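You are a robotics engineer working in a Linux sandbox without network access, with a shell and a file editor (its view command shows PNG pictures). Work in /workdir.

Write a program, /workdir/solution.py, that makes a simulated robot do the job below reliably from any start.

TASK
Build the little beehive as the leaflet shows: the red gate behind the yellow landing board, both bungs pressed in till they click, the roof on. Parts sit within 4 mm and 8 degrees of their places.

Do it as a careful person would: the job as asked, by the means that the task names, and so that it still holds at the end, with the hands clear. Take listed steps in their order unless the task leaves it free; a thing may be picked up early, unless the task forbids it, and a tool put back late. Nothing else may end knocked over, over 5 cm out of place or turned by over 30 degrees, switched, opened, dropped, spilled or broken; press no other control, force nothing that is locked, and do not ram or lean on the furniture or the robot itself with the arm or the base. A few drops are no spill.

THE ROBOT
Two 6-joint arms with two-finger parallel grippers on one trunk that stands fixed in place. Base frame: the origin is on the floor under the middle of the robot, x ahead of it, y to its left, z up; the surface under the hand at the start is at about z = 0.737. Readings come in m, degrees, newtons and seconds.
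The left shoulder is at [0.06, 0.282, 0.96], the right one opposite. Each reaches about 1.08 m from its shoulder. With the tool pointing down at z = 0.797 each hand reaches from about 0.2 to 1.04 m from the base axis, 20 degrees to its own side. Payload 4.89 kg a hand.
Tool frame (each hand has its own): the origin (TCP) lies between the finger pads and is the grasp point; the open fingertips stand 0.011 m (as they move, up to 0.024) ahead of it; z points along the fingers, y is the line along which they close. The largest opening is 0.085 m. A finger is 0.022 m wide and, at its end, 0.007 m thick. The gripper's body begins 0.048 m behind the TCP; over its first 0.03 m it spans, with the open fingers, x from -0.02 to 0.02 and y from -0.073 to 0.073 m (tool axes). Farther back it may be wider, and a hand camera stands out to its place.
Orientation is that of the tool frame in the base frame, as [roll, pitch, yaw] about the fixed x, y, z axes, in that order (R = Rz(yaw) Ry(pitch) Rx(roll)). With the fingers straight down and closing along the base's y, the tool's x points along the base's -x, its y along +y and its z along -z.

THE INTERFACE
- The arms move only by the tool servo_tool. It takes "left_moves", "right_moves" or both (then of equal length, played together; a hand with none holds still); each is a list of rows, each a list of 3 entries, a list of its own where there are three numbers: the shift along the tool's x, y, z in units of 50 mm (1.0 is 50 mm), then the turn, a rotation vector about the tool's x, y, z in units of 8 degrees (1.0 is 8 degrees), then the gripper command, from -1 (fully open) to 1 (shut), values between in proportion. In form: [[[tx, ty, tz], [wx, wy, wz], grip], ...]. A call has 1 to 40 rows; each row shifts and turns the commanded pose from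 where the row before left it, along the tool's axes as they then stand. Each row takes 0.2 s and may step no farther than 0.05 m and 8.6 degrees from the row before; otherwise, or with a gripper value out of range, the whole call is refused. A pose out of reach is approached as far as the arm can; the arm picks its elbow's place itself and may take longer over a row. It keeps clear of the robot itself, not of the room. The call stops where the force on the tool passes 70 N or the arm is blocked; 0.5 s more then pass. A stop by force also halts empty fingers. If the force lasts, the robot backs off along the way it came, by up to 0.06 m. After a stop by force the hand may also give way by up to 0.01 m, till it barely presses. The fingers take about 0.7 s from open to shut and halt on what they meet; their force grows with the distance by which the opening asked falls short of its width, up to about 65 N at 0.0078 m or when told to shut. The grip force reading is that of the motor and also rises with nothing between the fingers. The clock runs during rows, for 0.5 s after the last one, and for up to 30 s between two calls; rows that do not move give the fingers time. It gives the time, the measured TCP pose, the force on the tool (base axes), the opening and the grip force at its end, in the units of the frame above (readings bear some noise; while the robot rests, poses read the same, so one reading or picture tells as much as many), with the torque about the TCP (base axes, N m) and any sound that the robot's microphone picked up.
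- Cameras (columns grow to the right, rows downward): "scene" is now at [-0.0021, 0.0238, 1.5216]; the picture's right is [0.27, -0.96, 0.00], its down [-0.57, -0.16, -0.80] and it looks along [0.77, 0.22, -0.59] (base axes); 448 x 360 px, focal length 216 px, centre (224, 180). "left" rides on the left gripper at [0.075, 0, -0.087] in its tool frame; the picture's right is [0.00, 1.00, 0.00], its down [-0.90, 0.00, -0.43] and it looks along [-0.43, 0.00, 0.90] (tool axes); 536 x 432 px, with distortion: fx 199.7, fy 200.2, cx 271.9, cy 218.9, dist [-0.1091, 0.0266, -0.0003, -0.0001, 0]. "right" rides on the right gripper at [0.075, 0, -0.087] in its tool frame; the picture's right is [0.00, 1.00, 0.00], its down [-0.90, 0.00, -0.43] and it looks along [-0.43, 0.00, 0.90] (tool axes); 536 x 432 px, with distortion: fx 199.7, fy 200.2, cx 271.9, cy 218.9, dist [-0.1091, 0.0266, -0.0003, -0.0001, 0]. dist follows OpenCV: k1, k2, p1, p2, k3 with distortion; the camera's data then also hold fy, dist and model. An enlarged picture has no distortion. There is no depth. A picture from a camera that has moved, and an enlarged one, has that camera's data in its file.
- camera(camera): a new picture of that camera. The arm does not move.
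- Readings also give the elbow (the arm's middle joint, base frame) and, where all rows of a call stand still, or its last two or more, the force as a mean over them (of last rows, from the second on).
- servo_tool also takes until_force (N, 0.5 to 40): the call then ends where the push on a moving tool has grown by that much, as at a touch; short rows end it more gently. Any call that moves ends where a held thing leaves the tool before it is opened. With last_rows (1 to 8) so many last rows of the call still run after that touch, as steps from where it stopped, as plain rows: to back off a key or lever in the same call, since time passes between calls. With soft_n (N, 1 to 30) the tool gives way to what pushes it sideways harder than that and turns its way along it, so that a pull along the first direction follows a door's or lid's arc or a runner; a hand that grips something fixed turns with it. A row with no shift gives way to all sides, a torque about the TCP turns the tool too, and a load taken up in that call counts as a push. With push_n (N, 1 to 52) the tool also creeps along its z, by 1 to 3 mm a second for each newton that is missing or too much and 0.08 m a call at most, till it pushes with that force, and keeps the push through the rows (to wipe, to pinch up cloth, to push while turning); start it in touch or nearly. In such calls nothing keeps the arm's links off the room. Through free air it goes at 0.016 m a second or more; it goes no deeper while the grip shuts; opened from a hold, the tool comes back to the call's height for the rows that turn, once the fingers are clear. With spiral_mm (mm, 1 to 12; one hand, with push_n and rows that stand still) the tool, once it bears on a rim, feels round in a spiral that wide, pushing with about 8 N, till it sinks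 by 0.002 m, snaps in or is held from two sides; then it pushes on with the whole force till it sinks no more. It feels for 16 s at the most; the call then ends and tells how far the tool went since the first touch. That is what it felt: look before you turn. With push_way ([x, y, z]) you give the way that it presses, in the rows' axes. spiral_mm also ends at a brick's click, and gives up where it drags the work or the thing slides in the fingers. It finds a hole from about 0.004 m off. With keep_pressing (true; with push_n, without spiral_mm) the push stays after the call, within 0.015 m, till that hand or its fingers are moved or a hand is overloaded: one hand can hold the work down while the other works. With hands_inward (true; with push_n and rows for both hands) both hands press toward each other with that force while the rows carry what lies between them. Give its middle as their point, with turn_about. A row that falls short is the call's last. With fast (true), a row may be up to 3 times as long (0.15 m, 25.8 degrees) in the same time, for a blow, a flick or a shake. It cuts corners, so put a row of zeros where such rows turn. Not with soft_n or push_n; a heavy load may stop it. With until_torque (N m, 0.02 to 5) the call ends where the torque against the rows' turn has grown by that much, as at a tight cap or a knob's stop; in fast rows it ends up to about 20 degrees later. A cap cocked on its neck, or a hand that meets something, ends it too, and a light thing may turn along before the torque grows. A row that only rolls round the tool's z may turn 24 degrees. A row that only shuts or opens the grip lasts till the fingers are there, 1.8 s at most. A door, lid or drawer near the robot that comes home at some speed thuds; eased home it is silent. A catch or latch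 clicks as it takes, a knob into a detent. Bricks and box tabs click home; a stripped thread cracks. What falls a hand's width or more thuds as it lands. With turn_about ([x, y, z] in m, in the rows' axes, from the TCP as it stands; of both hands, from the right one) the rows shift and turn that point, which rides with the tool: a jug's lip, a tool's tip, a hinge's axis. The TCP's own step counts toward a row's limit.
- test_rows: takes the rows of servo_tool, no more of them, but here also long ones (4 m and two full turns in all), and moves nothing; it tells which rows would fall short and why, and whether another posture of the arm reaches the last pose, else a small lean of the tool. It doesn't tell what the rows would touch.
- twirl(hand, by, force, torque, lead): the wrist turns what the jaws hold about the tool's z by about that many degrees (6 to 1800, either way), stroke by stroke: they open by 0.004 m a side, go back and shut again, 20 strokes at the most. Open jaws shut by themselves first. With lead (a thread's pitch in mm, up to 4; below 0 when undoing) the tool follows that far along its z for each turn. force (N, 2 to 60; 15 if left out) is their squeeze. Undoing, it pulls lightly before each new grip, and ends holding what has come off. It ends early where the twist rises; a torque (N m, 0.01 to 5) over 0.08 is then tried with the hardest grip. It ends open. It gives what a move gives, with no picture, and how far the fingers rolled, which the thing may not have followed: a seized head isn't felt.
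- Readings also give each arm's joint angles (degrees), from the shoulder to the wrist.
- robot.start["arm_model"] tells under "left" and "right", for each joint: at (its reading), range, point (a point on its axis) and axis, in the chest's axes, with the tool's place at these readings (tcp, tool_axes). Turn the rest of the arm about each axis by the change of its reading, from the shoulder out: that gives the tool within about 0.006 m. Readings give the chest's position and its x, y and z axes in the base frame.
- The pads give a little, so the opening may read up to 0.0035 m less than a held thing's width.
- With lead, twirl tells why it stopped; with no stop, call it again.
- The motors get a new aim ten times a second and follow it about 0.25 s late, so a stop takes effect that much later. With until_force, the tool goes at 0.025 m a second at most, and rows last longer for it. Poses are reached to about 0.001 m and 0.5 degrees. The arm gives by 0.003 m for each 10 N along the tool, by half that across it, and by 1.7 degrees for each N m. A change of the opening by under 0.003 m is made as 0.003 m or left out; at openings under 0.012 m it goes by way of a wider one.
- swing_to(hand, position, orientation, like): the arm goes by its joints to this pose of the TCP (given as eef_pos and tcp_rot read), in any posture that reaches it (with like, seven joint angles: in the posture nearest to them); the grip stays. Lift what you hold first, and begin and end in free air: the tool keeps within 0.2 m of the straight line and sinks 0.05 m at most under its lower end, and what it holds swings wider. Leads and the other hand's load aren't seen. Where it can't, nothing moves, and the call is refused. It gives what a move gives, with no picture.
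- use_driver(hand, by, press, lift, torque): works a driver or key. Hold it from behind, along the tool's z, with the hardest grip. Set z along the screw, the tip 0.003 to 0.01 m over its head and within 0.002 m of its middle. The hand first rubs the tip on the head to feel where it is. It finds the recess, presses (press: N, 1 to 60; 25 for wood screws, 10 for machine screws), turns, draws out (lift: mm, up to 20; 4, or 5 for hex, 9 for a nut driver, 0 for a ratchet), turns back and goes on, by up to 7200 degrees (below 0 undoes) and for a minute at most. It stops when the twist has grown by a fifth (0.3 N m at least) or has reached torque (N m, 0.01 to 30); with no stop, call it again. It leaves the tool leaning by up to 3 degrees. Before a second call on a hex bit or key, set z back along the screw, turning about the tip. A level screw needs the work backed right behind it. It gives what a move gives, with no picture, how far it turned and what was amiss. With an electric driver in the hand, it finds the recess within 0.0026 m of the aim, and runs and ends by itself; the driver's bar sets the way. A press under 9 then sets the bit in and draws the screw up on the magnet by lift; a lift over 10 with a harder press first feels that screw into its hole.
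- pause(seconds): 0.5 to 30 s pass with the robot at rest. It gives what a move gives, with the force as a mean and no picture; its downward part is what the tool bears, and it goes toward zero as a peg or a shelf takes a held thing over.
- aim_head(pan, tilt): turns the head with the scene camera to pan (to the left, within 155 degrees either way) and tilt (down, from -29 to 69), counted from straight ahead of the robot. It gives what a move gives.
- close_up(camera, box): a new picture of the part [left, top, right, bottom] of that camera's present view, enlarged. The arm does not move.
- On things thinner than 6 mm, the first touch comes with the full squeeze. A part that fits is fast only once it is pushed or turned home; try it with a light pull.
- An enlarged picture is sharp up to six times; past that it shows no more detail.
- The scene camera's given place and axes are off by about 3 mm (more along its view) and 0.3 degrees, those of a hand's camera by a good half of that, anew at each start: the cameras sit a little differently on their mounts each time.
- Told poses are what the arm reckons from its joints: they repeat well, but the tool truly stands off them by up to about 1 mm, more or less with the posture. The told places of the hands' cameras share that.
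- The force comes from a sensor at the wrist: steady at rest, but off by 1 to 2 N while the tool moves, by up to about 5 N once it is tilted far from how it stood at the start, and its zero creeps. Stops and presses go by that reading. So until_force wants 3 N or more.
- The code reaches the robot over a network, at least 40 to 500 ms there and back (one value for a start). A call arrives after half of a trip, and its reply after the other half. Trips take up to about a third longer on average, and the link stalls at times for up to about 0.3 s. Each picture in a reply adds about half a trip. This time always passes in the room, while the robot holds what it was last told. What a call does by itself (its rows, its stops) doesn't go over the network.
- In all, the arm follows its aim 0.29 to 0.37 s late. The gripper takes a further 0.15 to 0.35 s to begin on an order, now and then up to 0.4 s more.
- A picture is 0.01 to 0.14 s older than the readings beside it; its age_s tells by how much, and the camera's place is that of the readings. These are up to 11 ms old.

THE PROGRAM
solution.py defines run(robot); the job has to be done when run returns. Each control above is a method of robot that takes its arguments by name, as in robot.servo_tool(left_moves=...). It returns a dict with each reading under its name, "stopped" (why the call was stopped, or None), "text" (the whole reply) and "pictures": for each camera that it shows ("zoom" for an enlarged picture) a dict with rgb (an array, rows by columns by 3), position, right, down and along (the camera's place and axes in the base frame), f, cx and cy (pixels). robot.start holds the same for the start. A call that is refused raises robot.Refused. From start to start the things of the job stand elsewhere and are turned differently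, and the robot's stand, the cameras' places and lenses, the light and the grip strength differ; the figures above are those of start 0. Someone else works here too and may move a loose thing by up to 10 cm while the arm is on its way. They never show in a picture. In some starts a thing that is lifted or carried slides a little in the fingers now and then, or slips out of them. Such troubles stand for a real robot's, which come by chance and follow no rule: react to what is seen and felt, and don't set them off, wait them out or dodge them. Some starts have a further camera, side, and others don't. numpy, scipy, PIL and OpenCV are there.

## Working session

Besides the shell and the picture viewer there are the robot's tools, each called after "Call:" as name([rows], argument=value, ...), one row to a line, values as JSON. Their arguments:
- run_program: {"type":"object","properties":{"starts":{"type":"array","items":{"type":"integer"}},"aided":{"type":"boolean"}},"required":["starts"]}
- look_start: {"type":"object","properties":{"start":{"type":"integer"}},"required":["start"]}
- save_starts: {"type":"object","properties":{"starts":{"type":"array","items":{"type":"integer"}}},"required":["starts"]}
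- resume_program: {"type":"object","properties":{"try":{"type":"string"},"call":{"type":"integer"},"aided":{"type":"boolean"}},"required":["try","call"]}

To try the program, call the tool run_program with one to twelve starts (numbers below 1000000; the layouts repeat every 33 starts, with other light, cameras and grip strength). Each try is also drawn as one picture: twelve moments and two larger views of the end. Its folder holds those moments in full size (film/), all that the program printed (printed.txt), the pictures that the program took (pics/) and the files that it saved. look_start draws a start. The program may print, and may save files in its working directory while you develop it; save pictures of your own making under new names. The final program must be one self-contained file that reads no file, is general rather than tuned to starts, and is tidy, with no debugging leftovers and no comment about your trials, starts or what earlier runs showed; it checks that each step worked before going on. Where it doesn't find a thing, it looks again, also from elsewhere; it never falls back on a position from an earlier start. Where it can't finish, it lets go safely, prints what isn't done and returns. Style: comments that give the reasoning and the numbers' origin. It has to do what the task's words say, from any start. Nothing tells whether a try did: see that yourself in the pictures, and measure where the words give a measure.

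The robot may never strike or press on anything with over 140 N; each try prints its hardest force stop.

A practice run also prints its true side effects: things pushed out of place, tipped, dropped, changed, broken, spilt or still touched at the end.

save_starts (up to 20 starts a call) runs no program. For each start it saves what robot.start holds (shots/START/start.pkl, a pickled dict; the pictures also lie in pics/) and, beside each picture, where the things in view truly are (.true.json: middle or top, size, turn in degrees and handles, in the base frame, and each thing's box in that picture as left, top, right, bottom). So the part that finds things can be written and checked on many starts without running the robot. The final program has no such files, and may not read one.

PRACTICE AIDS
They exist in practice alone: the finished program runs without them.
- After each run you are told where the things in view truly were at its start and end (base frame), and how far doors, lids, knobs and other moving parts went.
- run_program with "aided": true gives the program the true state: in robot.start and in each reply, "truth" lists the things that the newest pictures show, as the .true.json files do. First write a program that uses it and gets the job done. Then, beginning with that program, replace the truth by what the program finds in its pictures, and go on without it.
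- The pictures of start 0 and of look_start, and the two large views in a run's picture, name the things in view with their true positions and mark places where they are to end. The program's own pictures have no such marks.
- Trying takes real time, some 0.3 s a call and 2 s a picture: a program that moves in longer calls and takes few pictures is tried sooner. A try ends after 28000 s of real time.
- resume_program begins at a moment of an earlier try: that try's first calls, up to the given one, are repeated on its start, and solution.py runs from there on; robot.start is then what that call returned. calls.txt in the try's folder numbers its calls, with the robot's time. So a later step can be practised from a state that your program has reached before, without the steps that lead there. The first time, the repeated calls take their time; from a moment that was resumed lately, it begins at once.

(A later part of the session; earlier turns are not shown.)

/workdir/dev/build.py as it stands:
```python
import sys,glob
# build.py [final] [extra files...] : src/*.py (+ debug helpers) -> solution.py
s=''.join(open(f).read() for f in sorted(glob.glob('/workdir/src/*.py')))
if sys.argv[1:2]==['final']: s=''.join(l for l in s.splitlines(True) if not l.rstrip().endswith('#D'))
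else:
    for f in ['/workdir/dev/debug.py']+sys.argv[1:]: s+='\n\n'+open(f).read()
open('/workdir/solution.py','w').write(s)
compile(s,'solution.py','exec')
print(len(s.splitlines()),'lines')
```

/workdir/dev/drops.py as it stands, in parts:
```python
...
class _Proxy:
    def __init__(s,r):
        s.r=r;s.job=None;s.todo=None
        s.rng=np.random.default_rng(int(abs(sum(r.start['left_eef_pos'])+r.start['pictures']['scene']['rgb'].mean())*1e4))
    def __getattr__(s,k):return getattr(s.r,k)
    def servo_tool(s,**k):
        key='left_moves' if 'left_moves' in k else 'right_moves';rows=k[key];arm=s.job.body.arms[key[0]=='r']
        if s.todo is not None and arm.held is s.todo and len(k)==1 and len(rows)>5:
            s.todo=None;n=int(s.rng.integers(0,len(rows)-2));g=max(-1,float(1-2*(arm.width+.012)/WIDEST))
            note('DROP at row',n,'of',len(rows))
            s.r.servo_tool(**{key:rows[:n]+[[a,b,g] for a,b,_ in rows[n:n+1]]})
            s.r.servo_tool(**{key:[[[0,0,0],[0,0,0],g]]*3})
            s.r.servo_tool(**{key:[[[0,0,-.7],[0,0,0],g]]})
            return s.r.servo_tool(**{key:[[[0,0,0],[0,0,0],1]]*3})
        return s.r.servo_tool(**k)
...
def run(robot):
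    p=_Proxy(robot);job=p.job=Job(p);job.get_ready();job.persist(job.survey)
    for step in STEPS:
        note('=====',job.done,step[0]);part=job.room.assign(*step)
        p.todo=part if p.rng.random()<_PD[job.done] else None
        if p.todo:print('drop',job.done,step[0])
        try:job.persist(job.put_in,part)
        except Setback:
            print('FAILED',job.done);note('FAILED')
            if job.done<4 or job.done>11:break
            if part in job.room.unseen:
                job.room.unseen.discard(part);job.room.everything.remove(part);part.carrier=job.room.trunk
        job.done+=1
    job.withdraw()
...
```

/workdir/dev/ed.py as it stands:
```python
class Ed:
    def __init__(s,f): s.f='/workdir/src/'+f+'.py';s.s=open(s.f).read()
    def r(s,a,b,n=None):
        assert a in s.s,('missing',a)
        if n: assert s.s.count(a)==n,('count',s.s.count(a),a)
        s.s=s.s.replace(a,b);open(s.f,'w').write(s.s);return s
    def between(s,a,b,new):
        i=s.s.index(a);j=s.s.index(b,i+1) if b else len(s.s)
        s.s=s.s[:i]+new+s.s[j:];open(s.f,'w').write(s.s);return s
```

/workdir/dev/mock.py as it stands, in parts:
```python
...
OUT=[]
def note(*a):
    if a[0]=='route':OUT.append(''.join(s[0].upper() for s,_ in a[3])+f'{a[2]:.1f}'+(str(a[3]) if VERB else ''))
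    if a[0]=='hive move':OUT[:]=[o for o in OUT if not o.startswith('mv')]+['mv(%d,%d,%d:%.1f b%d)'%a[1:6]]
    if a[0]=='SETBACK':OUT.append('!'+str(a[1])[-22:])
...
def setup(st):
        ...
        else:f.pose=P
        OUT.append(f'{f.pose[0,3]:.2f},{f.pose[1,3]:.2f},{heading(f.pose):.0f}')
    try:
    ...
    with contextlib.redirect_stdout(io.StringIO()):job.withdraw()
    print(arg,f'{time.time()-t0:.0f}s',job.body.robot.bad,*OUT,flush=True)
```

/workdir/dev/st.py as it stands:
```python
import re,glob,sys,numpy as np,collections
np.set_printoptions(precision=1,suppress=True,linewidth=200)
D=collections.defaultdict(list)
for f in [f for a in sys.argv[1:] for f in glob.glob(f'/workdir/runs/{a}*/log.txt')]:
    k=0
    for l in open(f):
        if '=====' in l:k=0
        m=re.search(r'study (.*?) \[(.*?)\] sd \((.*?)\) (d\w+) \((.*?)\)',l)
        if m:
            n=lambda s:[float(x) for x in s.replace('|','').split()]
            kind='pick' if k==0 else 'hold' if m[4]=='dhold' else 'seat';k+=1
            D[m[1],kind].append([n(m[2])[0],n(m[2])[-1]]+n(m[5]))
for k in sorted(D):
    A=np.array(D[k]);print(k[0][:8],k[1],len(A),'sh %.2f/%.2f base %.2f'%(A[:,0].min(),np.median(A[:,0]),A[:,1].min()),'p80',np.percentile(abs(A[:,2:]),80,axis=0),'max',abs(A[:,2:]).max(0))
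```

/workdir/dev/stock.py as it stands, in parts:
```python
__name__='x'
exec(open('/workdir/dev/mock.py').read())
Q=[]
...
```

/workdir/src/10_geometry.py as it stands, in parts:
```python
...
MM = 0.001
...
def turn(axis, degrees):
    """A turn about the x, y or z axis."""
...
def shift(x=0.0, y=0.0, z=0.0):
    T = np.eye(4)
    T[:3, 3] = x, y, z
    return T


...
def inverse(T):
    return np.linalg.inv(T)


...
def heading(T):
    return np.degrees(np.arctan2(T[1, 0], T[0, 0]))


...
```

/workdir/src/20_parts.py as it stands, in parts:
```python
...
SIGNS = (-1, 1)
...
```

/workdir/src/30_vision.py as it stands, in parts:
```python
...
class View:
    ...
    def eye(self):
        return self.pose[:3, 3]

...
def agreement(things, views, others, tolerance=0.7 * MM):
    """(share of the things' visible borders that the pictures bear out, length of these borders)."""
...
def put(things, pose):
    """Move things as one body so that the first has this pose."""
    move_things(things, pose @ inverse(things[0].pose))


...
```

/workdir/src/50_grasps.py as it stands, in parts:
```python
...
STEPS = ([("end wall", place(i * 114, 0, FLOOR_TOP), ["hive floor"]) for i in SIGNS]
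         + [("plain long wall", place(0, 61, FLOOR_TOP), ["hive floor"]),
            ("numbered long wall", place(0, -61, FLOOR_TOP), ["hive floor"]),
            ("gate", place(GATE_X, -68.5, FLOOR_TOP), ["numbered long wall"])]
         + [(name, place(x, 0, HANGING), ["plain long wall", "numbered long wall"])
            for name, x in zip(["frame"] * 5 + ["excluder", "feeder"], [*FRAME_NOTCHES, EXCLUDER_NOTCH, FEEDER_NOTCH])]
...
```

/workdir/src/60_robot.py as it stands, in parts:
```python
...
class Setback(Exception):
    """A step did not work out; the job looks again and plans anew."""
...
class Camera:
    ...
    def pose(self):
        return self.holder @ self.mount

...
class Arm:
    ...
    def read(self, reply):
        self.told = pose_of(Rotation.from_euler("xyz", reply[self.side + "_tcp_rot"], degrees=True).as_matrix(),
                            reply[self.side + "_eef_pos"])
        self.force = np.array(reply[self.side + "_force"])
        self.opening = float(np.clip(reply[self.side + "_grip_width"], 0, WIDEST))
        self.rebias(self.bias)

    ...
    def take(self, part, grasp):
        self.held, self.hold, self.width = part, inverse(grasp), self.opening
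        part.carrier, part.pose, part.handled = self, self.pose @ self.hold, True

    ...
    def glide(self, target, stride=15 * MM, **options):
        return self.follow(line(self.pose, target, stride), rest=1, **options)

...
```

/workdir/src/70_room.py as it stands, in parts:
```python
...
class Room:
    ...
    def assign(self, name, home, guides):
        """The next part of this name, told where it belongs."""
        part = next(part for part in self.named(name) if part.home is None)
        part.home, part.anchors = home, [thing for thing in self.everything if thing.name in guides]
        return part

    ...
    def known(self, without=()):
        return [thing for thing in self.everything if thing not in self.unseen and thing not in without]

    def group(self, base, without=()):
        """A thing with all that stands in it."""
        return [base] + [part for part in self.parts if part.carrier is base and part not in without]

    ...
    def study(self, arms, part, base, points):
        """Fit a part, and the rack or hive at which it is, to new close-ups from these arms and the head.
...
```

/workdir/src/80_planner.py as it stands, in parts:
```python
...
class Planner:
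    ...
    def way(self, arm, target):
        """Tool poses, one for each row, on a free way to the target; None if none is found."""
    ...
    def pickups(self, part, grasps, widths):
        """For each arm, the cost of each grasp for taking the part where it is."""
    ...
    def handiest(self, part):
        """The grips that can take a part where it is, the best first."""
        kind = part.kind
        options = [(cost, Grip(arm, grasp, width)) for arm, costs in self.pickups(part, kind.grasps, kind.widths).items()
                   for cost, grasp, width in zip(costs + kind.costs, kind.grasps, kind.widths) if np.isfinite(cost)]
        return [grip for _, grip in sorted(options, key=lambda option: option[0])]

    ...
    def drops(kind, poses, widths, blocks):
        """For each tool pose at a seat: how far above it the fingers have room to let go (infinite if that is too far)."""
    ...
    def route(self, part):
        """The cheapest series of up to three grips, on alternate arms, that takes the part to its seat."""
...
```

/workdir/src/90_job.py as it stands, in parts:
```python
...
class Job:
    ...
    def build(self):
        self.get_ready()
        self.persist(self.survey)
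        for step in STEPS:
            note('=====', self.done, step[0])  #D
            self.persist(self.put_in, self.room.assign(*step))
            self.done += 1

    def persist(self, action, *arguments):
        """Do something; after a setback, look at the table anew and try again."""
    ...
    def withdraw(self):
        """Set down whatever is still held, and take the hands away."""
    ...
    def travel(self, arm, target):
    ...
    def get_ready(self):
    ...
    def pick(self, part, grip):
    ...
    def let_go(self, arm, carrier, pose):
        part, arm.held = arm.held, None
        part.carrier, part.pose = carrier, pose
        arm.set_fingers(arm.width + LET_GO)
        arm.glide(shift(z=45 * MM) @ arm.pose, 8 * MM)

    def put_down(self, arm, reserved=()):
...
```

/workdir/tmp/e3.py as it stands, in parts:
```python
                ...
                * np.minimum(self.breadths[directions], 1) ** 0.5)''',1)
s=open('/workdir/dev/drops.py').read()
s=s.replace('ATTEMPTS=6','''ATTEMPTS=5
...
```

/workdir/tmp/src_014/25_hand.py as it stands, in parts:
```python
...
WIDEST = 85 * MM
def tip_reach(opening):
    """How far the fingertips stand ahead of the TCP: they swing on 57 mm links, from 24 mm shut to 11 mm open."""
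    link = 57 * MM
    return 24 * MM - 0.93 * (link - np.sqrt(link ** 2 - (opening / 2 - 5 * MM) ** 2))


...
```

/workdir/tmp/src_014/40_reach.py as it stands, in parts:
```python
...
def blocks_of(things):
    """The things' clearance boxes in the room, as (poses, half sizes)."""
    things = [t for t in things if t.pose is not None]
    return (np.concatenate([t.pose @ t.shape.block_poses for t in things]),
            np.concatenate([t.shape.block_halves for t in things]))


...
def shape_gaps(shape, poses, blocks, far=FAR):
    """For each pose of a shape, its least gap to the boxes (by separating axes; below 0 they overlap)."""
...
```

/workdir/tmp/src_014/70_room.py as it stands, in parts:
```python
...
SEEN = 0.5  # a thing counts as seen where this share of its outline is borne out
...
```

```bash
cd /workdir && grep -h "not where it was" runs/01[0-46]*/log.txt | head -20; cat > tmp/e8.py <<'EOF'
import sys; sys.path.insert(0,'/workdir/dev')
from ed import Ed
r=Ed('70_room')
r.r('''            if agreement(things, views, known)[0] < SEEN:
                if part.carrier in arms:''','''            if max(agreement(some, views, known)[0] for some in (things, things[:1])) < SEEN:
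                if part.carrier in arms:''')
j=Ed('90_job')
j.r('''        if room.group(room.floor) == [room.floor] and part.carrier not in arms:
''','''        if room.group(room.floor) == [room.floor]:
''')
j.r('''        if move:
            (grip, way, cleared), floor = move, self.room.floor
            target = way[-1]
''','''        if move:
            (grip, way, cleared), floor = move, self.room.floor
            target = way[-1]
            for arm in self.body.arms:
                if arm.held:
                    self.put_down(arm)
''')
EOF
python3 tmp/e8.py; cat > dev/mv.py <<'EOF'
__name__='x'
exec(open('/workdir/dev/mock.py').read())
ATTEMPTS=5
name=sys.argv[1]
for arg in sys.argv[2:]:
    st,_,seed=arg.partition(':');t0=time.time();OUT.clear();job=setup(int(st));room=job.room;room.unseen=set()
    rng=np.random.default_rng(int(seed or 0)+int(st));f=[t for t in room.everything if t.name==name][0];P=f.pose;G=room.group(f)
    for _ in range(3000):
        a=rng.uniform(-1.2,1.2);d=rng.uniform(.05,.1);Q=shift(d*np.cos(a),d*np.sin(a))@P@turn('z',rng.uniform(-10,10))
        if shape_gaps(f.shape,Q[None],blocks_of(room.known(G)))[0]>.005:break
    else:print(arg,'no room');continue
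    put(G,Q);OUT.append(f'{f.pose[0,3]:.2f},{f.pose[1,3]:.2f},{heading(f.pose):.0f}')
    try:
        with contextlib.redirect_stdout(io.StringIO()):job.build()
    except Setback as e:OUT.append('FAIL%d'%job.done)
    print(arg,f'{time.time()-t0:.0f}s',job.body.robot.bad,OUT[0],*[o for o in OUT[1:] if o[0] not in 'LR' or o[1] in 'LR'],OUT[-1],flush=True)
EOF
export OMP_NUM_THREADS=1; (python3 dev/mv.py roof 0 1 2 3 5 7 9 10 14 15 17 19 > tmp/a.txt 2>&1 & python3 dev/mv.py "hive floor" 0 1 2 3 5 7 9 10 14 15 17 19 > tmp/b.txt 2>&1; wait); cat tmp/a.txt tmp/b.txt
```

```text
[213|37] SETBACK the gate is not where it was
[231|41] SETBACK the gate is not where it was
[265|51] SETBACK the gate is not where it was
[292|55] SETBACK the gate is not where it was
[334|32] SETBACK the gate is not where it was
[109|36] SETBACK the hive floor is not where it was
[616|86] SETBACK the bung is not where it was
0 8s 0 0.85,0.47,93 L0.0
1 8s 0 0.86,0.60,92 L0.0
2 7s 0 0.84,0.44,98 RL5.0 RL3.0 L0.0
3 8s 0 0.89,0.48,85 LR5.0 LR3.0 L0.0
5 9s 0 0.95,0.45,89 mv(-20,-20,9:3.9 b0) ! the roof to its place ! the roof to its place ! the roof to its place L5.2
7 7s 0 0.82,0.52,89 LR5.0 LR3.0 L0.0
9 10s 0 0.94,0.53,89 LRL9.7 LRL8.5 RL3.5 L0.2
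10 7s 0 0.94,0.47,-88 L0.6
14 6s 0 0.91,0.53,93 LR5.1 LR3.0 L0.2
15 11s 0 0.97,0.47,-92 mv(0,0,27:3.6 b0) ! the roof to its place ! the roof to its place ! the roof to its place ! the roof to its place ! the roof to its place FAIL15 FAIL15
17 10s 0 0.96,0.39,86 mv(-10,0,-27:3.0 b0) ! the roof to its place ! the roof to its place ! the roof to its place L5.2
19 7s 0 unseen gate's stand 0.82,0.58,91 LR7.9 LR3.1 L0.0
0 6s 0 0.86,0.20,-97 L0.0
1 9s 0 0.83,0.30,-5 mv(-30,-20,9:2.9 b0) L0.0
2 7s 0 0.85,0.12,-171 RL5.0 RL3.0 L0.0
3 7s 0 0.85,0.13,-96 RL5.0 RL3.0 L0.0
5 7s 0 0.97,0.13,-98 mv(-30,20,27:3.8 b0) L0.9
7 7s 0 0.81,0.17,-94 LR5.0 LR3.0 L0.0
9 13s 0 0.92,0.19,84 mv(-20,-20,18:5.6 b0) RL4.1 RL4.0 LRL9.7 LRL8.5 RL3.5 L0.2
10 8s 0 0.86,0.08,81 L0.2
14 6s 0 0.95,0.16,-64 RL5.1 RL3.0 L0.9
15 10s 0 0.91,0.17,-2 mv(-20,-20,27:4.4 b0) L0.8
17 9s 0 0.89,0.03,-10 mv(-40,-20,-18:3.7 b0) L0.2
19 7s 0 unseen gate's stand 0.83,0.33,-83 RL8.0 RL3.0 L0.0
```

```bash
cd /workdir && cat > tmp/e9.py <<'EOF'
import sys; sys.path.insert(0,'/workdir/dev')
from ed import Ed
p=Ed('80_planner')
p.r('''Grip = collections.namedtuple("Grip", "arm grasp width")  # grasp: the tool's pose in the part's frame
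''','''# grasp: the tool's pose in the part's frame; skew: the turn of the tool in it that the part follows once it is lifted
Grip = collections.namedtuple("Grip", "arm grasp width skew", defaults=[np.eye(4)])
''')
p.between('''    def handiest(self, part):''','''    @staticmethod
    def _reach_costs''','''    def handiest(self, part, lean=0):
        """The grips that can take a part where it is, the best first. With a lean, the pads meet it that far askew."""
        kind, slope = part.kind, abs(np.sin(np.radians(lean)))
        pivot = shift(z=tip_reach(kind.widths[0]) - 7 * MM)  # the middle of the 14 mm that the pads cover of a handle
        skew = pivot @ turn("x", lean) @ inverse(pivot)
        grasps, widths = kind.grasps @ shift(z=-10 * MM * slope) @ skew, kind.widths + 12 * MM * slope
        options = [(cost, Grip(arm, grasp, width, skew)) for arm, costs in self.pickups(part, grasps, widths).items()
                   for cost, grasp, width in zip(costs + kind.costs, grasps, widths) if np.isfinite(cost)]
        return [grip for _, grip in sorted(options, key=lambda option: option[0])]

    def stretch(self, part):
        """Grips for a part whose handle lies just out of reach: leaning across it gains 5 mm for each degree."""
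        if part.carrier or part.kind.passable:
            return []
        return [grip for lean in (5, 10, 15, 20) for side in SIGNS for grip in self.handiest(part, side * lean)]

''')
j=Ed('90_job')
j.r('''            grips = self.planner.route(part)
            if grips is None:
''','''            grips = self.planner.route(part) or self.planner.stretch(part)
            if not grips:
''')
j.r('''            raise Setback(f"the {part.name} caught on something")
''','''            raise Setback(f"the {part.name} caught on something")
        arm.take(part, grip.grasp @ inverse(grip.skew))
''')
EOF
python3 tmp/e9.py; grep -n "TOOL" src/40_reach.py | head -3; OMP_NUM_THREADS=1 python3 dev/mv.py roof 5 15 17 15:3 15:4 10:5
cat > dev/t_roof.py <<'EOF'

def run(robot):
    job=Job(robot);job.get_ready();job.persist(job.survey);room=job.room
    part=room.assign(*STEPS[-1])
    for lean in (10,20):
        g=[g for s in SIGNS for g in job.planner.handiest(part,s*lean) if (part.pose@g.grasp)[0,2]>.1]
        print(lean,len(g))
        if not g:continue
        P=part.pose;job.pick(part,g[0]);arm=g[0].arm
        job.travel(arm,shift(-.05,0,.12)@P@inverse(arm.hold))
        room.study([arm],part,None,part.corners)
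        job.travel(arm,shift(0,0,.02)@P@inverse(arm.hold))
        arm.glide(shift(z=-.025)@arm.pose,3*MM,until_force=5);job.let_go(arm,None,part.pose)
    job.withdraw()
EOF
python3 dev/build.py dev/t_roof.py
```

```text
62:    UPPER, FORE, WRIST, TOOL = 0.425, 0.392, 0.1, 0.242
77:        wrist = poses[..., :3, 3] - self.TOOL * z - self.base
98:        T[..., :3, :] = np.stack([x, np.cross(z, x), z, joint + self.aside * side + self.WRIST * link + self.TOOL * z], -1)
5 7s 0 0.95,0.45,89 mv(-20,-20,9:3.9 b0) ! the roof to its place L0.9
15 9s 0 0.97,0.47,-92 mv(0,0,27:3.6 b0) ! the roof to its place L0.2
17 9s 0 0.96,0.39,86 mv(-10,0,-27:3.0 b0) L0.3
15:3 8s 0 0.97,0.47,-96 mv(0,0,27:3.6 b0) L1.5
15:4 9s 0 0.97,0.46,-93 mv(0,0,27:3.6 b0) L0.3
10:5 6s 0 0.97,0.45,-96 L0.3
2657 lines
```

Call:
run_program(starts=[102])

```text
start 102: the program ran to its end; ended at 151 s after 73 calls; force stops 0; side effects: none; picture: runs/017_start102/film.png
truly, at the start (base frame, m): hive floor middle [0.782, 0.125, 0.808], turned -94.0 degrees; end wall middle [0.633, -0.114, 0.802], turned -102.0 degrees; end wall middle [0.605, -0.247, 0.802], turned -102.0 degrees; plain long wall middle [0.575, -0.172, 0.802], turned -102.0 degrees; numbered long wall middle [0.527, -0.162, 0.802], turned -102.0 degrees; entrance gate middle [0.571, 0.104, 0.743], turned -127.0 degrees; wax frame middle [0.782, -0.102, 0.814], turned -66.0 degrees; wax frame middle [0.796, -0.133, 0.814], turned -66.0 degrees; wax frame middle [0.809, -0.164, 0.814], turned -66.0 degrees; wax frame middle [0.823, -0.196, 0.814], turned -66.0 degrees; wax frame middle [0.837, -0.227, 0.814], turned -66.0 degrees; queen excluder middle [0.849, -0.256, 0.808], turned -66.0 degrees; syrup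 feeder middle [0.865, -0.293, 0.814], turned -66.0 degrees; crown board middle [0.662, 0.457, 0.749], turned -96.0 degrees; hive roof middle [0.861, 0.423, 0.778], turned -97.0 degrees; cork bung middle [0.67, 0.267, 0.747], turned -96.0 degrees
truly, at the end (base frame, m): hive floor middle [0.782, 0.125, 0.808], turned -94.0 degrees; end wall middle [0.633, -0.114, 0.802], turned -102.0 degrees; end wall middle [0.605, -0.247, 0.802], turned -102.0 degrees; plain long wall middle [0.575, -0.172, 0.802], turned -102.0 degrees; numbered long wall middle [0.527, -0.162, 0.802], turned -102.0 degrees; entrance gate middle [0.571, 0.104, 0.743], turned -127.0 degrees; wax frame middle [0.782, -0.102, 0.814], turned -66.0 degrees; wax frame middle [0.796, -0.133, 0.814], turned -66.0 degrees; wax frame middle [0.809, -0.164, 0.814], turned -66.0 degrees; wax frame middle [0.823, -0.196, 0.814], turned -66.0 degrees; wax frame middle [0.837, -0.227, 0.814], turned -66.0 degrees; queen excluder middle [0.849, -0.256, 0.808], turned -66.0 degrees; syrup feeder middle [0.865, -0.293, 0.814], turned -66.0 degrees; crown board middle [0.662, 0.457, 0.749], turned -96.0 degrees; hive roof middle [0.859, 0.422, 0.778], turned -97.0 degrees; cork bung middle [0.67, 0.267, 0.747], turned -96.0 degrees
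10 11
20 12
```

```bash
cd /workdir && tail -42 runs/017_start102/log.txt | grep -v " lock " | cut -c1-170
```

```text
[47|31] find bung True 0.81  None [668.94 266.9  747.5 ] [-0. -0.  1.]
[47|31] snap 4 stock
[72|31]   mv l 14  [ 614.9   76.8 1058.6] (-0.5 -0.2 0.1 | -0.03 0.14 0.10) F [-0.2  1.   0.1] w 60.5  
[78|31]   mv l 12  [636.3 311.5 916.3] (0.7 0.5 0.2 | -0.10 -0.09 -0.20) F [-0.2 -1.6 -0.7] w 60.5  
[78|34] search gate [(0.03, 0.0), (0.02, 0.0), (0.03, 0.0), (0.03, 0.0), (0.02, 0.0), (0.03, 0.0)]
[78|34] search gate [(0.0, 0.0)]
[78|37] search gate [(0.91, 0.78), (0.77, 0.6), (0.71, 0.48), (0.91, 0.79), (0.92, 0.69), (0.92, 0.79)]
[78|37] search gate [(0.91, 0.78), (0.71, 0.48), (0.92, 0.69), (0.77, 0.6)]
[78|37] find gate True 0.91 fallen None [569.74 104.11 744.01] [-0.    0.98  0.18]
[78|37] snap 5 stock
[89|37]   mv l 11  [ 499.5  549.  1169.8] (-0.5 -1.0 -0.2 | 0.10 0.20 0.20) F [ 0.1 -0.2 -0.6] w 60.5  
[93|37]   mv l 15  [849.1 423.4 881.3] (0.6 -0.9 0.7 | 0.20 0.07 -0.10) F [-0.9  0.   0.7] w 42.3  
[93|37] snap 6 study roof [0.9] sd (0.8 0.8 0.7 | 0.06 0.06 0.06) dpart (0.2 -1.0 1.5 | -0.30 -0.44 -0.33) view (-1.2 0.4 0.2 | -0.55 -0.17 -0.34)
[96|37]   mv l 3 {'until_force': 6} [851.6 424.  864.3] (0.4 0.7 0.0 | -0.00 -0.07 -0.01) F [0.2 0.5 0.6] w 42.3  
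[98|37]   mv l 2  [851.7 422.6 864.4] (0.1 -0.4 0.1 | -0.01 -0.10 0.00) F [0.5 0.7 0.2] w 42.3  
[99|37]   mv l 2  [850.5 423.5 864.5] (-0.2 -0.1 0.1 | 0.00 0.00 -0.00) F [0.3 0.2 0.6] w 42.3  
[102|37]   mv l 4 {'until_force': 5} [855.6 421.9 833.4] (-0.7 -0.7 0.3 | 0.00 0.00 -0.00) F [0.1 0.2 0.2] w 42.3  
[104|37]   mv l 3  [855.8 422.  833.9]  F [-0.6 -0.6  2.7] w 17.3  
[106|37]   mv l 3 {'until_force': 12} [855.7 422.6 857.9] (-0.1 0.6 -1.0 | -0.32 -0.87 0.00) F [ 0.4 -0.2 -2.8] w 16.1  
[110|37]   mv l 12  [810.2 423.3 951.5] (0.2 0.5 -0.1 | 0.08 0.05 -0.04) F [ 0.3 -0.4 -2.2] w 16.1  
[110|37] snap 7 study roof [0.86] sd (1.0 0.8 0.7 | 0.06 0.06 0.07) dhold (0.0 0.3 1.3 | 1.46 -0.42 0.07) view (-1.2 0.2 0.0 | -0.10 -0.29 -0.30)
[114|37]   mv l 6  [859.4 422.7 853. ] (-0.2 -0.1 0.1 | 0.01 -0.05 -0.07) F [ 0.2 -0.1 -2.5] w 16.1  
[116|37]   mv l 10 {'until_force': 5} [858.6 422.8 834.4] (-0.8 0.1 6.4 | -0.09 0.11 0.00) F [-0.3  0.  -2.1] w 16.1 stopped in row 10 (left hand): TOUCH; the commanded p
[118|37]   mv l 3  [858.8 422.8 834.5]  F [ 0.3  0.2 -0.2] w 19.1  
[121|37]   mv l 7  [858.9 422.8 879.4] (0.1 0.0 -0.1 | -0.00 -0.00 0.00) F [ 0.3 -0.5 -0.2] w 19.1  
[123|37]   mv l 5  [836.6 426.4 880.6] (0.3 0.6 -0.1 | 0.02 0.04 0.17) F [-0.4  0.   0.4] w 44.4  
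[123|38] snap 8 study roof [0.9] sd (0.8 0.8 0.7 | 0.06 0.07 0.07) dpart (0.3 0.3 -0.2 | -0.16 -0.54 0.11) view (-0.9 0.2 0.1 | -0.40 -0.12 -0.34)
[126|38]   mv l 3 {'until_force': 6} [842.  425.4 863.3] (0.1 -0.1 -0.2 | 0.06 -0.19 0.02) F [-0.1  0.1  0.9] w 44.4  
[129|38]   mv l 4 {'until_force': 5} [852.7 423.8 833.4] (-0.5 -0.1 0.0 | -0.09 0.11 -0.00) F [-0.4 -0.2  0.7] w 44.4  
[131|38]   mv l 3  [852.4 423.8 833.8]  F [-0.4  0.   3.1] w 18.4  
[133|38]   mv l 3 {'until_force': 12} [852.6 423.5 857.2] (0.2 -0.3 -1.6 | -0.19 -0.68 0.00) F [-0.5  0.4 -2.6] w 16.3  
[136|38]   mv l 9  [809.  423.3 956.2] (0.1 0.5 1.4 | -0.02 -0.13 -0.27) F [ 0.2 -0.3 -2. ] w 16.1  
[136|38] snap 9 study roof [0.87] sd (0.8 0.7 0.7 | 0.06 0.05 0.06) dhold (1.0 0.9 3.1 | 3.44 -0.28 0.02) view (-1.0 -0.3 -0.3 | -0.10 -0.24 -0.23)
[140|38]   mv l 6  [857.6 421.9 857.7] (-0.2 -0.0 -0.1 | 0.13 0.01 -0.09) F [ 0.   0.1 -2.2] w 16.1  
[143|38]   mv l 10 {'until_force': 5} [856.8 421.8 837.4] (-0.8 -0.1 4.7 | -0.10 0.01 -0.00) F [ 0.7  0.1 -1.4] w 16.1 stopped in row 10 (left hand): TOUCH; the commanded
[144|38]   mv l 3  [856.8 421.8 837.5]  F [ 0.7 -0.1  0.5] w 19.1  
[147|38]   mv l 7  [856.7 421.6 882.7] (-0.1 -0.2 0.2 | 0.00 0.00 -0.00) F [-0.1  0.1 -0.4] w 19.1  
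[151|38]   mv l 15  [ 499.7  550.1 1169.1] (-0.3 0.2 -0.9 | 0.20 -0.04 0.07) F [ 0.2 -0.5 -0.6] w 19.1  
```

```bash
cd /workdir && python3 - <<'EOF'
s=open('dev/drops.py').read()
a=s.index("        if s.todo is not None and arm.held");b=s.index("            note('DROP")
s=s[:a]+'''        if s.todo is not None and arm.held is s.todo:
            if s.left is None:s.left=s.rng.uniform(.015,.06)
            d=np.cumsum([np.linalg.norm(r[0])*.05 for r in rows])
            if d[-1]<s.left:
                s.left-=d[-1];return s.r.servo_tool(**k)
            n=int(np.searchsorted(d,s.left));s.todo=s.left=None;g=max(-1,float(1-2*(arm.width+.008)/WIDEST))
'''+s[b:]
s=s.replace("s.todo=None\n        s.rng","s.todo=s.left=None\n        s.rng")
s=s[:s.index('_PD=[')]+'_PD=[.8,.8,.7,.7,.8,.2,.1,.1,.1,.3,.5,.5,.3,.3,.3,.3]\n'
s=s.replace("if job.done<4 or job.done>11:break","if job.done in(2,3) or job.done>11:break")
open('dev/slips.py','w').write(s)
EOF
python3 dev/build.py dev/slips.py
```

```text
2687 lines
```

Call:
run_program(starts=[99,101,103,105,110,117])

```text
start 99: the program ran to its end; ended at 1262 s after 645 calls; force stops 0; side effects: none; picture: runs/018_start99/film.png
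truly, at the start (base frame, m): hive floor middle [0.782, 0.174, 0.804], turned -88.0 degrees; end wall middle [0.682, -0.053, 0.799], turned -79.0 degrees; end wall middle [0.707, -0.186, 0.799], turned -79.0 degrees; plain long wall middle [0.651, -0.128, 0.799], turned -79.0 degrees; numbered long wall middle [0.602, -0.137, 0.799], turned -79.0 degrees; entrance gate middle [0.637, 0.066, 0.786], turned -68.0 degrees; wax frame middle [0.889, -0.007, 0.81], turned -91.0 degrees; wax frame middle [0.888, -0.041, 0.81], turned -91.0 degrees; wax frame middle [0.888, -0.075, 0.81], turned -91.0 degrees; wax frame middle [0.887, -0.109, 0.81], turned -91.0 degrees; wax frame middle [0.887, -0.143, 0.81], turned -91.0 degrees; queen excluder middle [0.886, -0.175, 0.804], turned -91.0 degrees; syrup feeder middle [0.886, -0.215, 0.81], turned -91.0 degrees; crown board middle [0.592, 0.485, 0.745], turned -84.0 degrees; hive roof middle [0.824, 0.52, 0.775], turned -79.0 degrees; cork bung middle [0.631, 0.314, 0.743], turned -86.0 degrees
truly, at the end (base frame, m): hive floor middle [0.783, 0.174, 0.804], turned -88.0 degrees; end wall middle [0.794, 0.288, 0.809], turned -178.0 degrees; end wall middle [0.801, 0.06, 0.809], turned 2.0 degrees; plain long wall middle [0.859, 0.178, 0.809], turned -88.0 degrees; numbered long wall middle [0.733, 0.173, 0.809], turned -88.0 degrees; entrance gate middle [0.718, 0.212, 0.796], turned -88.0 degrees; wax frame middle [0.795, 0.263, 0.816], turned -88.0 degrees; wax frame middle [0.796, 0.232, 0.816], turned -88.0 degrees; wax frame middle [0.798, 0.201, 0.816], turned -88.0 degrees; wax frame middle [0.798, 0.17, 0.816], turned -88.0 degrees; wax frame middle [0.798, 0.139, 0.816], turned -88.0 degrees; queen excluder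 middle [0.799, 0.118, 0.81], turned -88.0 degrees; syrup feeder middle [0.8, 0.094, 0.816], turned -88.0 degrees; crown board middle [0.799, 0.174, 0.879], turned -88.0 degrees; hive roof middle [0.798, 0.175, 0.898], turned 92.0 degrees; cork bung middle [0.796, 0.249, 0.878], turned -85.0 degrees
drop 0 end wall
Setback: the end wall slipped out of the fingers
drop 1 end wall
Setback: the end wall slipped out of the fingers
drop 2 plain long wall
Setback: the plain long wall slipped out of the fingers
drop 3 numbered long wall
Setback: the numbered long wall slipped out of the fingers
Setback: the numbered long wall slipped out of the fingers
drop 4 gate
Setback: the gate slipped out of the fingers
drop 13 bung
Setback: the bung slipped out of the fingers

start 101: the program ran to its end; ended at 1187 s after 664 calls; force stops 0; side effects: none; picture: runs/018_start101/film.png
truly, at the start (base frame, m): hive floor middle [0.807, 0.178, 0.818], turned -166.0 degrees; end wall middle [0.684, -0.037, 0.813], turned -81.0 degrees; end wall middle [0.706, -0.172, 0.813], turned -81.0 degrees; plain long wall middle [0.65, -0.112, 0.813], turned -81.0 degrees; numbered long wall middle [0.602, -0.12, 0.813], turned -81.0 degrees; entrance gate middle [0.579, 0.181, 0.751], turned 107.0 degrees; wax frame middle [0.86, -0.003, 0.824], turned -77.0 degrees; wax frame middle [0.867, -0.036, 0.824], turned -77.0 degrees; wax frame middle [0.875, -0.069, 0.824], turned -77.0 degrees; wax frame middle [0.883, -0.103, 0.824], turned -77.0 degrees; wax frame middle [0.89, -0.136, 0.824], turned -77.0 degrees; queen excluder middle [0.898, -0.167, 0.818], turned -77.0 degrees; syrup feeder middle [0.907, -0.206, 0.824], turned -77.0 degrees; crown board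 middle [0.574, 0.54, 0.759], turned -78.0 degrees; hive roof middle [0.797, 0.515, 0.789], turned -87.0 degrees; cork bung middle [0.532, 0.274, 0.757], turned 144.0 degrees
truly, at the end (base frame, m): hive floor middle [0.808, 0.178, 0.818], turned -166.0 degrees; end wall middle [0.921, 0.192, 0.823], turned -76.0 degrees; end wall middle [0.701, 0.135, 0.823], turned 104.0 degrees; plain long wall middle [0.827, 0.105, 0.823], turned -166.0 degrees; numbered long wall middle [0.796, 0.227, 0.823], turned -166.0 degrees; entrance gate middle [0.831, 0.249, 0.81], turned -166.0 degrees; wax frame middle [0.897, 0.185, 0.83], turned -166.0 degrees; wax frame middle [0.807, 0.162, 0.83], turned -166.0 degrees; wax frame middle [0.776, 0.155, 0.83], turned 15.0 degrees; queen excluder middle [0.757, 0.15, 0.824], turned 14.0 degrees; syrup feeder middle [0.734, 0.143, 0.83], turned 14.0 degrees; crown board middle [0.812, 0.163, 0.892], turned -166.0 degrees; hive roof middle [0.812, 0.164, 0.912], turned 14.0 degrees; cork bung middle [0.885, 0.181, 0.891], turned 58.0 degrees; cork bung middle [0.739, 0.145, 0.892], turned -143.0 degrees
drop 0 end wall
Setback: the end wall slipped out of the fingers
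drop 1 end wall
Setback: the end wall slipped out of the fingers
drop 2 plain long wall
Setback: the plain long wall slipped out of the fingers
drop 3 numbered long wall
Setback: the numbered long wall slipped out of the fingers
drop 4 gate
Setback: the gate slipped out of the fingers
drop 11 feeder
Setback: the feeder slipped out of the fingers
Setback: the roof slipped out of the fingers

start 103: the program ran to its end; ended at 1119 s after 640 calls; force stops 0; side effects: none; picture: runs/018_start103/film.png
truly, at the start (base frame, m): hive floor middle [0.718, 0.207, 0.816], turned 177.0 degrees; end wall middle [0.663, -0.083, 0.81], turned -88.0 degrees; end wall middle [0.668, -0.219, 0.81], turned -88.0 degrees; plain long wall middle [0.62, -0.153, 0.81], turned -88.0 degrees; numbered long wall middle [0.571, -0.155, 0.81], turned -88.0 degrees; entrance gate middle [0.482, 0.119, 0.798], turned -64.0 degrees; wax frame middle [0.792, 0.048, 0.822], turned -86.0 degrees; wax frame middle [0.794, 0.014, 0.822], turned -86.0 degrees; wax frame middle [0.796, -0.02, 0.822], turned -86.0 degrees; wax frame middle [0.798, -0.054, 0.822], turned -86.0 degrees; wax frame middle [0.8, -0.088, 0.822], turned -86.0 degrees; queen excluder middle [0.803, -0.12, 0.816], turned -86.0 degrees; syrup feeder middle [0.805, -0.16, 0.822], turned -86.0 degrees; crown board middle [0.533, 0.543, 0.757], turned -91.0 degrees; hive roof middle [0.741, 0.482, 0.786], turned -83.0 degrees; cork bung middle [0.583, 0.343, 0.755], turned -84.0 degrees
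truly, at the end (base frame, m): hive floor middle [0.719, 0.207, 0.816], turned 177.0 degrees; end wall middle [0.832, 0.186, 0.82], turned 87.0 degrees; end wall middle [0.604, 0.198, 0.82], turned 87.0 degrees; plain long wall middle [0.716, 0.131, 0.82], turned 177.0 degrees; numbered long wall middle [0.723, 0.257, 0.82], turned 177.0 degrees; entrance gate middle [0.763, 0.267, 0.808], turned 177.0 degrees; wax frame middle [0.806, 0.186, 0.828], turned -3.0 degrees; wax frame middle [0.775, 0.188, 0.828], turned 177.0 degrees; wax frame middle [0.744, 0.191, 0.828], turned 177.0 degrees; wax frame middle [0.714, 0.192, 0.828], turned 177.0 degrees; wax frame middle [0.682, 0.195, 0.828], turned 177.0 degrees; queen excluder middle [0.662, 0.195, 0.822], turned -3.0 degrees; syrup feeder middle [0.638, 0.196, 0.828], turned -3.0 degrees; crown board middle [0.718, 0.192, 0.89], turned 177.0 degrees; hive roof middle [0.718, 0.192, 0.909], turned -3.0 degrees; cork bung middle [0.793, 0.188, 0.889], turned 148.0 degrees
drop 0 end wall
Setback: the end wall slipped out of the fingers
drop 1 end wall
Setback: the end wall slipped out of the fingers
drop 4 gate
Setback: the gate slipped out of the fingers
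drop 11 feeder
Setback: the feeder slipped out of the fingers
drop 12 crown board
Setback: the crown board slipped out of the fingers
drop 14 bung
Setback: the bung slipped out of the fingers
drop 15 roof
Setback: the roof slipped out of the fingers

start 105: the program ran to its end; ended at 1373 s after 653 calls; force stops 0; side effects: none; picture: runs/018_start105/film.png
truly, at the start (base frame, m): hive floor middle [0.745, 0.186, 0.813], turned -89.0 degrees; end wall middle [0.775, -0.076, 0.808], turned -123.0 degrees; end wall middle [0.702, -0.191, 0.808], turned -123.0 degrees; plain long wall middle [0.701, -0.109, 0.808], turned -123.0 degrees; numbered long wall middle [0.659, -0.083, 0.808], turned -123.0 degrees; entrance gate middle [0.573, 0.094, 0.795], turned -76.0 degrees; wax frame middle [0.908, -0.015, 0.819], turned -90.0 degrees; wax frame middle [0.908, -0.049, 0.819], turned -90.0 degrees; wax frame middle [0.908, -0.083, 0.819], turned -90.0 degrees; wax frame middle [0.907, -0.117, 0.819], turned -90.0 degrees; wax frame middle [0.907, -0.151, 0.819], turned -90.0 degrees; queen excluder middle [0.907, -0.183, 0.813], turned -90.0 degrees; syrup feeder middle [0.907, -0.223, 0.819], turned -90.0 degrees; crown board middle [0.627, 0.508, 0.754], turned -85.0 degrees; hive roof middle [0.834, 0.515, 0.784], turned -91.0 degrees; cork bung middle [0.616, 0.259, 0.752], turned 87.0 degrees
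truly, at the end (base frame, m): hive floor middle [0.745, 0.188, 0.813], turned -89.0 degrees; end wall middle [0.759, 0.301, 0.818], turned 1.0 degrees; end wall middle [0.761, 0.074, 0.818], turned -179.0 degrees; plain long wall middle [0.821, 0.189, 0.818], turned -89.0 degrees; numbered long wall middle [0.695, 0.188, 0.818], turned -89.0 degrees; entrance gate middle [0.682, 0.228, 0.805], turned -89.0 degrees; wax frame middle [0.759, 0.275, 0.825], turned -90.0 degrees; wax frame middle [0.759, 0.245, 0.825], turned -89.0 degrees; queen excluder middle [0.76, 0.131, 0.819], turned -89.0 degrees; syrup feeder middle [0.761, 0.108, 0.825], turned -89.0 degrees; crown board middle [0.761, 0.189, 0.888], turned 91.0 degrees; hive roof middle [0.761, 0.189, 0.907], turned -89.0 degrees; cork bung middle [0.762, 0.114, 0.887], turned 60.0 degrees; cork bung middle [0.76, 0.264, 0.887], turned -93.0 degrees
drop 3 numbered long wall
Setback: the numbered long wall slipped out of the fingers
drop 4 gate
Setback: the gate slipped out of the fingers
drop 5 frame
Setback: the frame slipped out of the fingers
drop 9 frame
Setback: the frame slipped out of the fingers
drop 10 excluder
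Setback: the excluder slipped out of the fingers
drop 11 feeder
Setback: the feeder slipped out of the fingers
Setback: the crown board is not where it was
drop 15 roof
Setback: the roof slipped out of the fingers

start 110: the program ran to its end; ended at 1244 s after 630 calls; force stops 0; side effects: none; picture: runs/018_start110/film.png
truly, at the start (base frame, m): hive floor middle [0.76, 0.083, 0.804], turned -99.0 degrees; end wall middle [0.759, -0.178, 0.798], turned -105.0 degrees; end wall middle [0.725, -0.31, 0.798], turned -105.0 degrees; plain long wall middle [0.698, -0.233, 0.798], turned -105.0 degrees; numbered long wall middle [0.651, -0.22, 0.798], turned -105.0 degrees; entrance gate middle [0.559, 0.016, 0.786], turned -82.0 degrees; wax frame middle [0.872, -0.111, 0.81], turned -83.0 degrees; wax frame middle [0.876, -0.145, 0.81], turned -83.0 degrees; wax frame middle [0.88, -0.179, 0.81], turned -83.0 degrees; wax frame middle [0.884, -0.213, 0.81], turned -83.0 degrees; wax frame middle [0.889, -0.246, 0.81], turned -83.0 degrees; queen excluder middle [0.893, -0.278, 0.804], turned -83.0 degrees; syrup feeder middle [0.898, -0.318, 0.81], turned -83.0 degrees; crown board middle [0.614, 0.391, 0.745], turned -86.0 degrees; hive roof middle [0.824, 0.403, 0.774], turned -94.0 degrees; cork bung middle [0.578, 0.166, 0.743], turned -130.0 degrees
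truly, at the end (base frame, m): hive floor middle [0.76, 0.083, 0.804], turned -99.0 degrees; end wall middle [0.791, 0.194, 0.809], turned -8.0 degrees; end wall middle [0.757, -0.032, 0.809], turned 171.0 degrees; plain long wall middle [0.835, 0.073, 0.808], turned -98.0 degrees; numbered long wall middle [0.711, 0.091, 0.808], turned -99.0 degrees; entrance gate middle [0.704, 0.133, 0.796], turned -99.0 degrees; wax frame middle [0.787, 0.168, 0.816], turned -99.0 degrees; wax frame middle [0.782, 0.138, 0.816], turned -98.0 degrees; wax frame middle [0.779, 0.107, 0.816], turned -99.0 degrees; wax frame middle [0.774, 0.076, 0.816], turned -99.0 degrees; wax frame middle [0.769, 0.046, 0.816], turned -99.0 degrees; queen excluder middle [0.766, 0.025, 0.81], turned -99.0 degrees; syrup feeder middle [0.763, 0.002, 0.816], turned -99.0 degrees; crown board middle [0.774, 0.081, 0.878], turned -98.0 degrees; hive roof middle [0.775, 0.081, 0.898], turned 82.0 degrees; cork bung middle [0.785, 0.156, 0.877], turned 85.0 degrees
drop 0 end wall
Setback: the end wall slipped out of the fingers
drop 2 plain long wall
Setback: the plain long wall slipped out of the fingers
drop 3 numbered long wall
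Setback: the numbered long wall slipped out of the fingers
drop 4 gate
Setback: the gate slipped out of the fingers
drop 5 frame
Setback: the frame slipped out of the fingers
drop 9 frame
Setback: the frame slipped out of the fingers
drop 15 roof
Setback: the roof slipped out of the fingers

start 117: the program ran to its end; ended at 1010 s after 470 calls; force stops 0; side effects: none; picture: runs/018_start117/film.png
truly, at the start (base frame, m): hive floor middle [0.746, 0.116, 0.804], turned 6.0 degrees; end wall middle [0.566, -0.129, 0.799], turned -88.0 degrees; end wall middle [0.572, -0.264, 0.799], turned -88.0 degrees; plain long wall middle [0.524, -0.198, 0.799], turned -88.0 degrees; numbered long wall middle [0.475, -0.2, 0.799], turned -88.0 degrees; entrance gate middle [0.508, 0.083, 0.786], turned -127.0 degrees; wax frame middle [0.716, -0.073, 0.81], turned -62.0 degrees; wax frame middle [0.731, -0.103, 0.81], turned -62.0 degrees; wax frame middle [0.747, -0.133, 0.81], turned -62.0 degrees; wax frame middle [0.763, -0.163, 0.81], turned -62.0 degrees; wax frame middle [0.779, -0.194, 0.81], turned -62.0 degrees; queen excluder middle [0.793, -0.222, 0.804], turned -62.0 degrees; syrup feeder middle [0.812, -0.257, 0.81], turned -62.0 degrees; crown board middle [0.569, 0.442, 0.745], turned -92.0 degrees; hive roof middle [0.817, 0.45, 0.775], turned -90.0 degrees; cork bung middle [0.502, 0.235, 0.743], turned 43.0 degrees
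truly, at the end (base frame, m): hive floor middle [0.744, 0.116, 0.804], turned 6.0 degrees; end wall middle [0.63, 0.12, 0.809], turned -84.0 degrees; end wall middle [0.857, 0.143, 0.809], turned -84.0 degrees; plain long wall middle [0.736, 0.191, 0.809], turned 6.0 degrees; numbered long wall middle [0.748, 0.067, 0.809], turned 6.0 degrees; entrance gate middle [0.709, 0.05, 0.796], turned 6.0 degrees; wax frame middle [0.655, 0.122, 0.816], turned 6.0 degrees; wax frame middle [0.686, 0.124, 0.816], turned 6.0 degrees; wax frame middle [0.717, 0.128, 0.816], turned 6.0 degrees; wax frame middle [0.747, 0.132, 0.816], turned 6.0 degrees; wax frame middle [0.779, 0.134, 0.816], turned 6.0 degrees; queen excluder middle [0.799, 0.137, 0.81], turned 6.0 degrees; syrup feeder middle [0.822, 0.139, 0.816], turned 5.0 degrees; crown board middle [0.742, 0.131, 0.879], turned -174.0 degrees; hive roof middle [0.742, 0.131, 0.898], turned 6.0 degrees; cork bung middle [0.667, 0.124, 0.878], turned -90.0 degrees
drop 1 end wall
Setback: the end wall slipped out of the fingers
drop 2 plain long wall
Setback: the plain long wall slipped out of the fingers
drop 15 roof
Setback: the roof slipped out of the fingers
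```

```bash
cd /workdir && cp -r src tmp/src_018 && python3 dev/st.py 018 | grep -E "feeder|excluder|frame"; python3 dev/build.py dev/drops.py
```

```text
excluder hold 12 sh 0.88/0.92 base 0.74 p80 [0.6 0.1 0.5 0.2 0.1 0.1] max [1.5 0.2 1.1 0.3 0.2 0.2]
excluder pick 6 sh 0.75/0.94 base 0.81 p80 [0.5 0.4 0.6 0.  0.1 0.1] max [0.6 0.6 0.6 0.1 0.2 0.2]
excluder seat 7 sh 0.90/0.99 base 0.79 p80 [1.5 0.3 1.3 0.2 2.  0.2] max [2.1 0.3 1.6 0.6 2.5 0.2]
feeder hold 12 sh 0.84/0.89 base 0.79 p80 [0.4 0.2 0.4 0.5 0.3 0.3] max [1.3 0.3 0.7 0.9 1.3 0.4]
feeder pick 6 sh 0.84/0.87 base 0.86 p80 [0.5 0.3 0.2 0.1 0.2 0.1] max [0.6 0.6 0.3 0.2 0.5 0.2]
feeder seat 9 sh 0.84/0.95 base 0.80 p80 [0.7 0.7 0.6 0.4 0.5 0.2] max [1.4 2.6 1.1 0.9 1.3 0.3]
frame hold 66 sh 0.82/0.91 base 0.69 p80 [0.4 0.1 0.5 0.2 0.3 0.1] max [3.1 0.3 5.2 0.5 3.1 0.5]
frame pick 30 sh 0.77/0.92 base 0.78 p80 [0.4 0.4 0.3 0.1 0.2 0.1] max [0.6 0.8 0.5 0.4 0.4 0.2]
frame seat 34 sh 0.79/0.93 base 0.67 p80 [1.1 0.8 0.7 0.2 0.6 0.2] max [2.  2.1 1.2 1.6 2.5 0.4]
2683 lines
```

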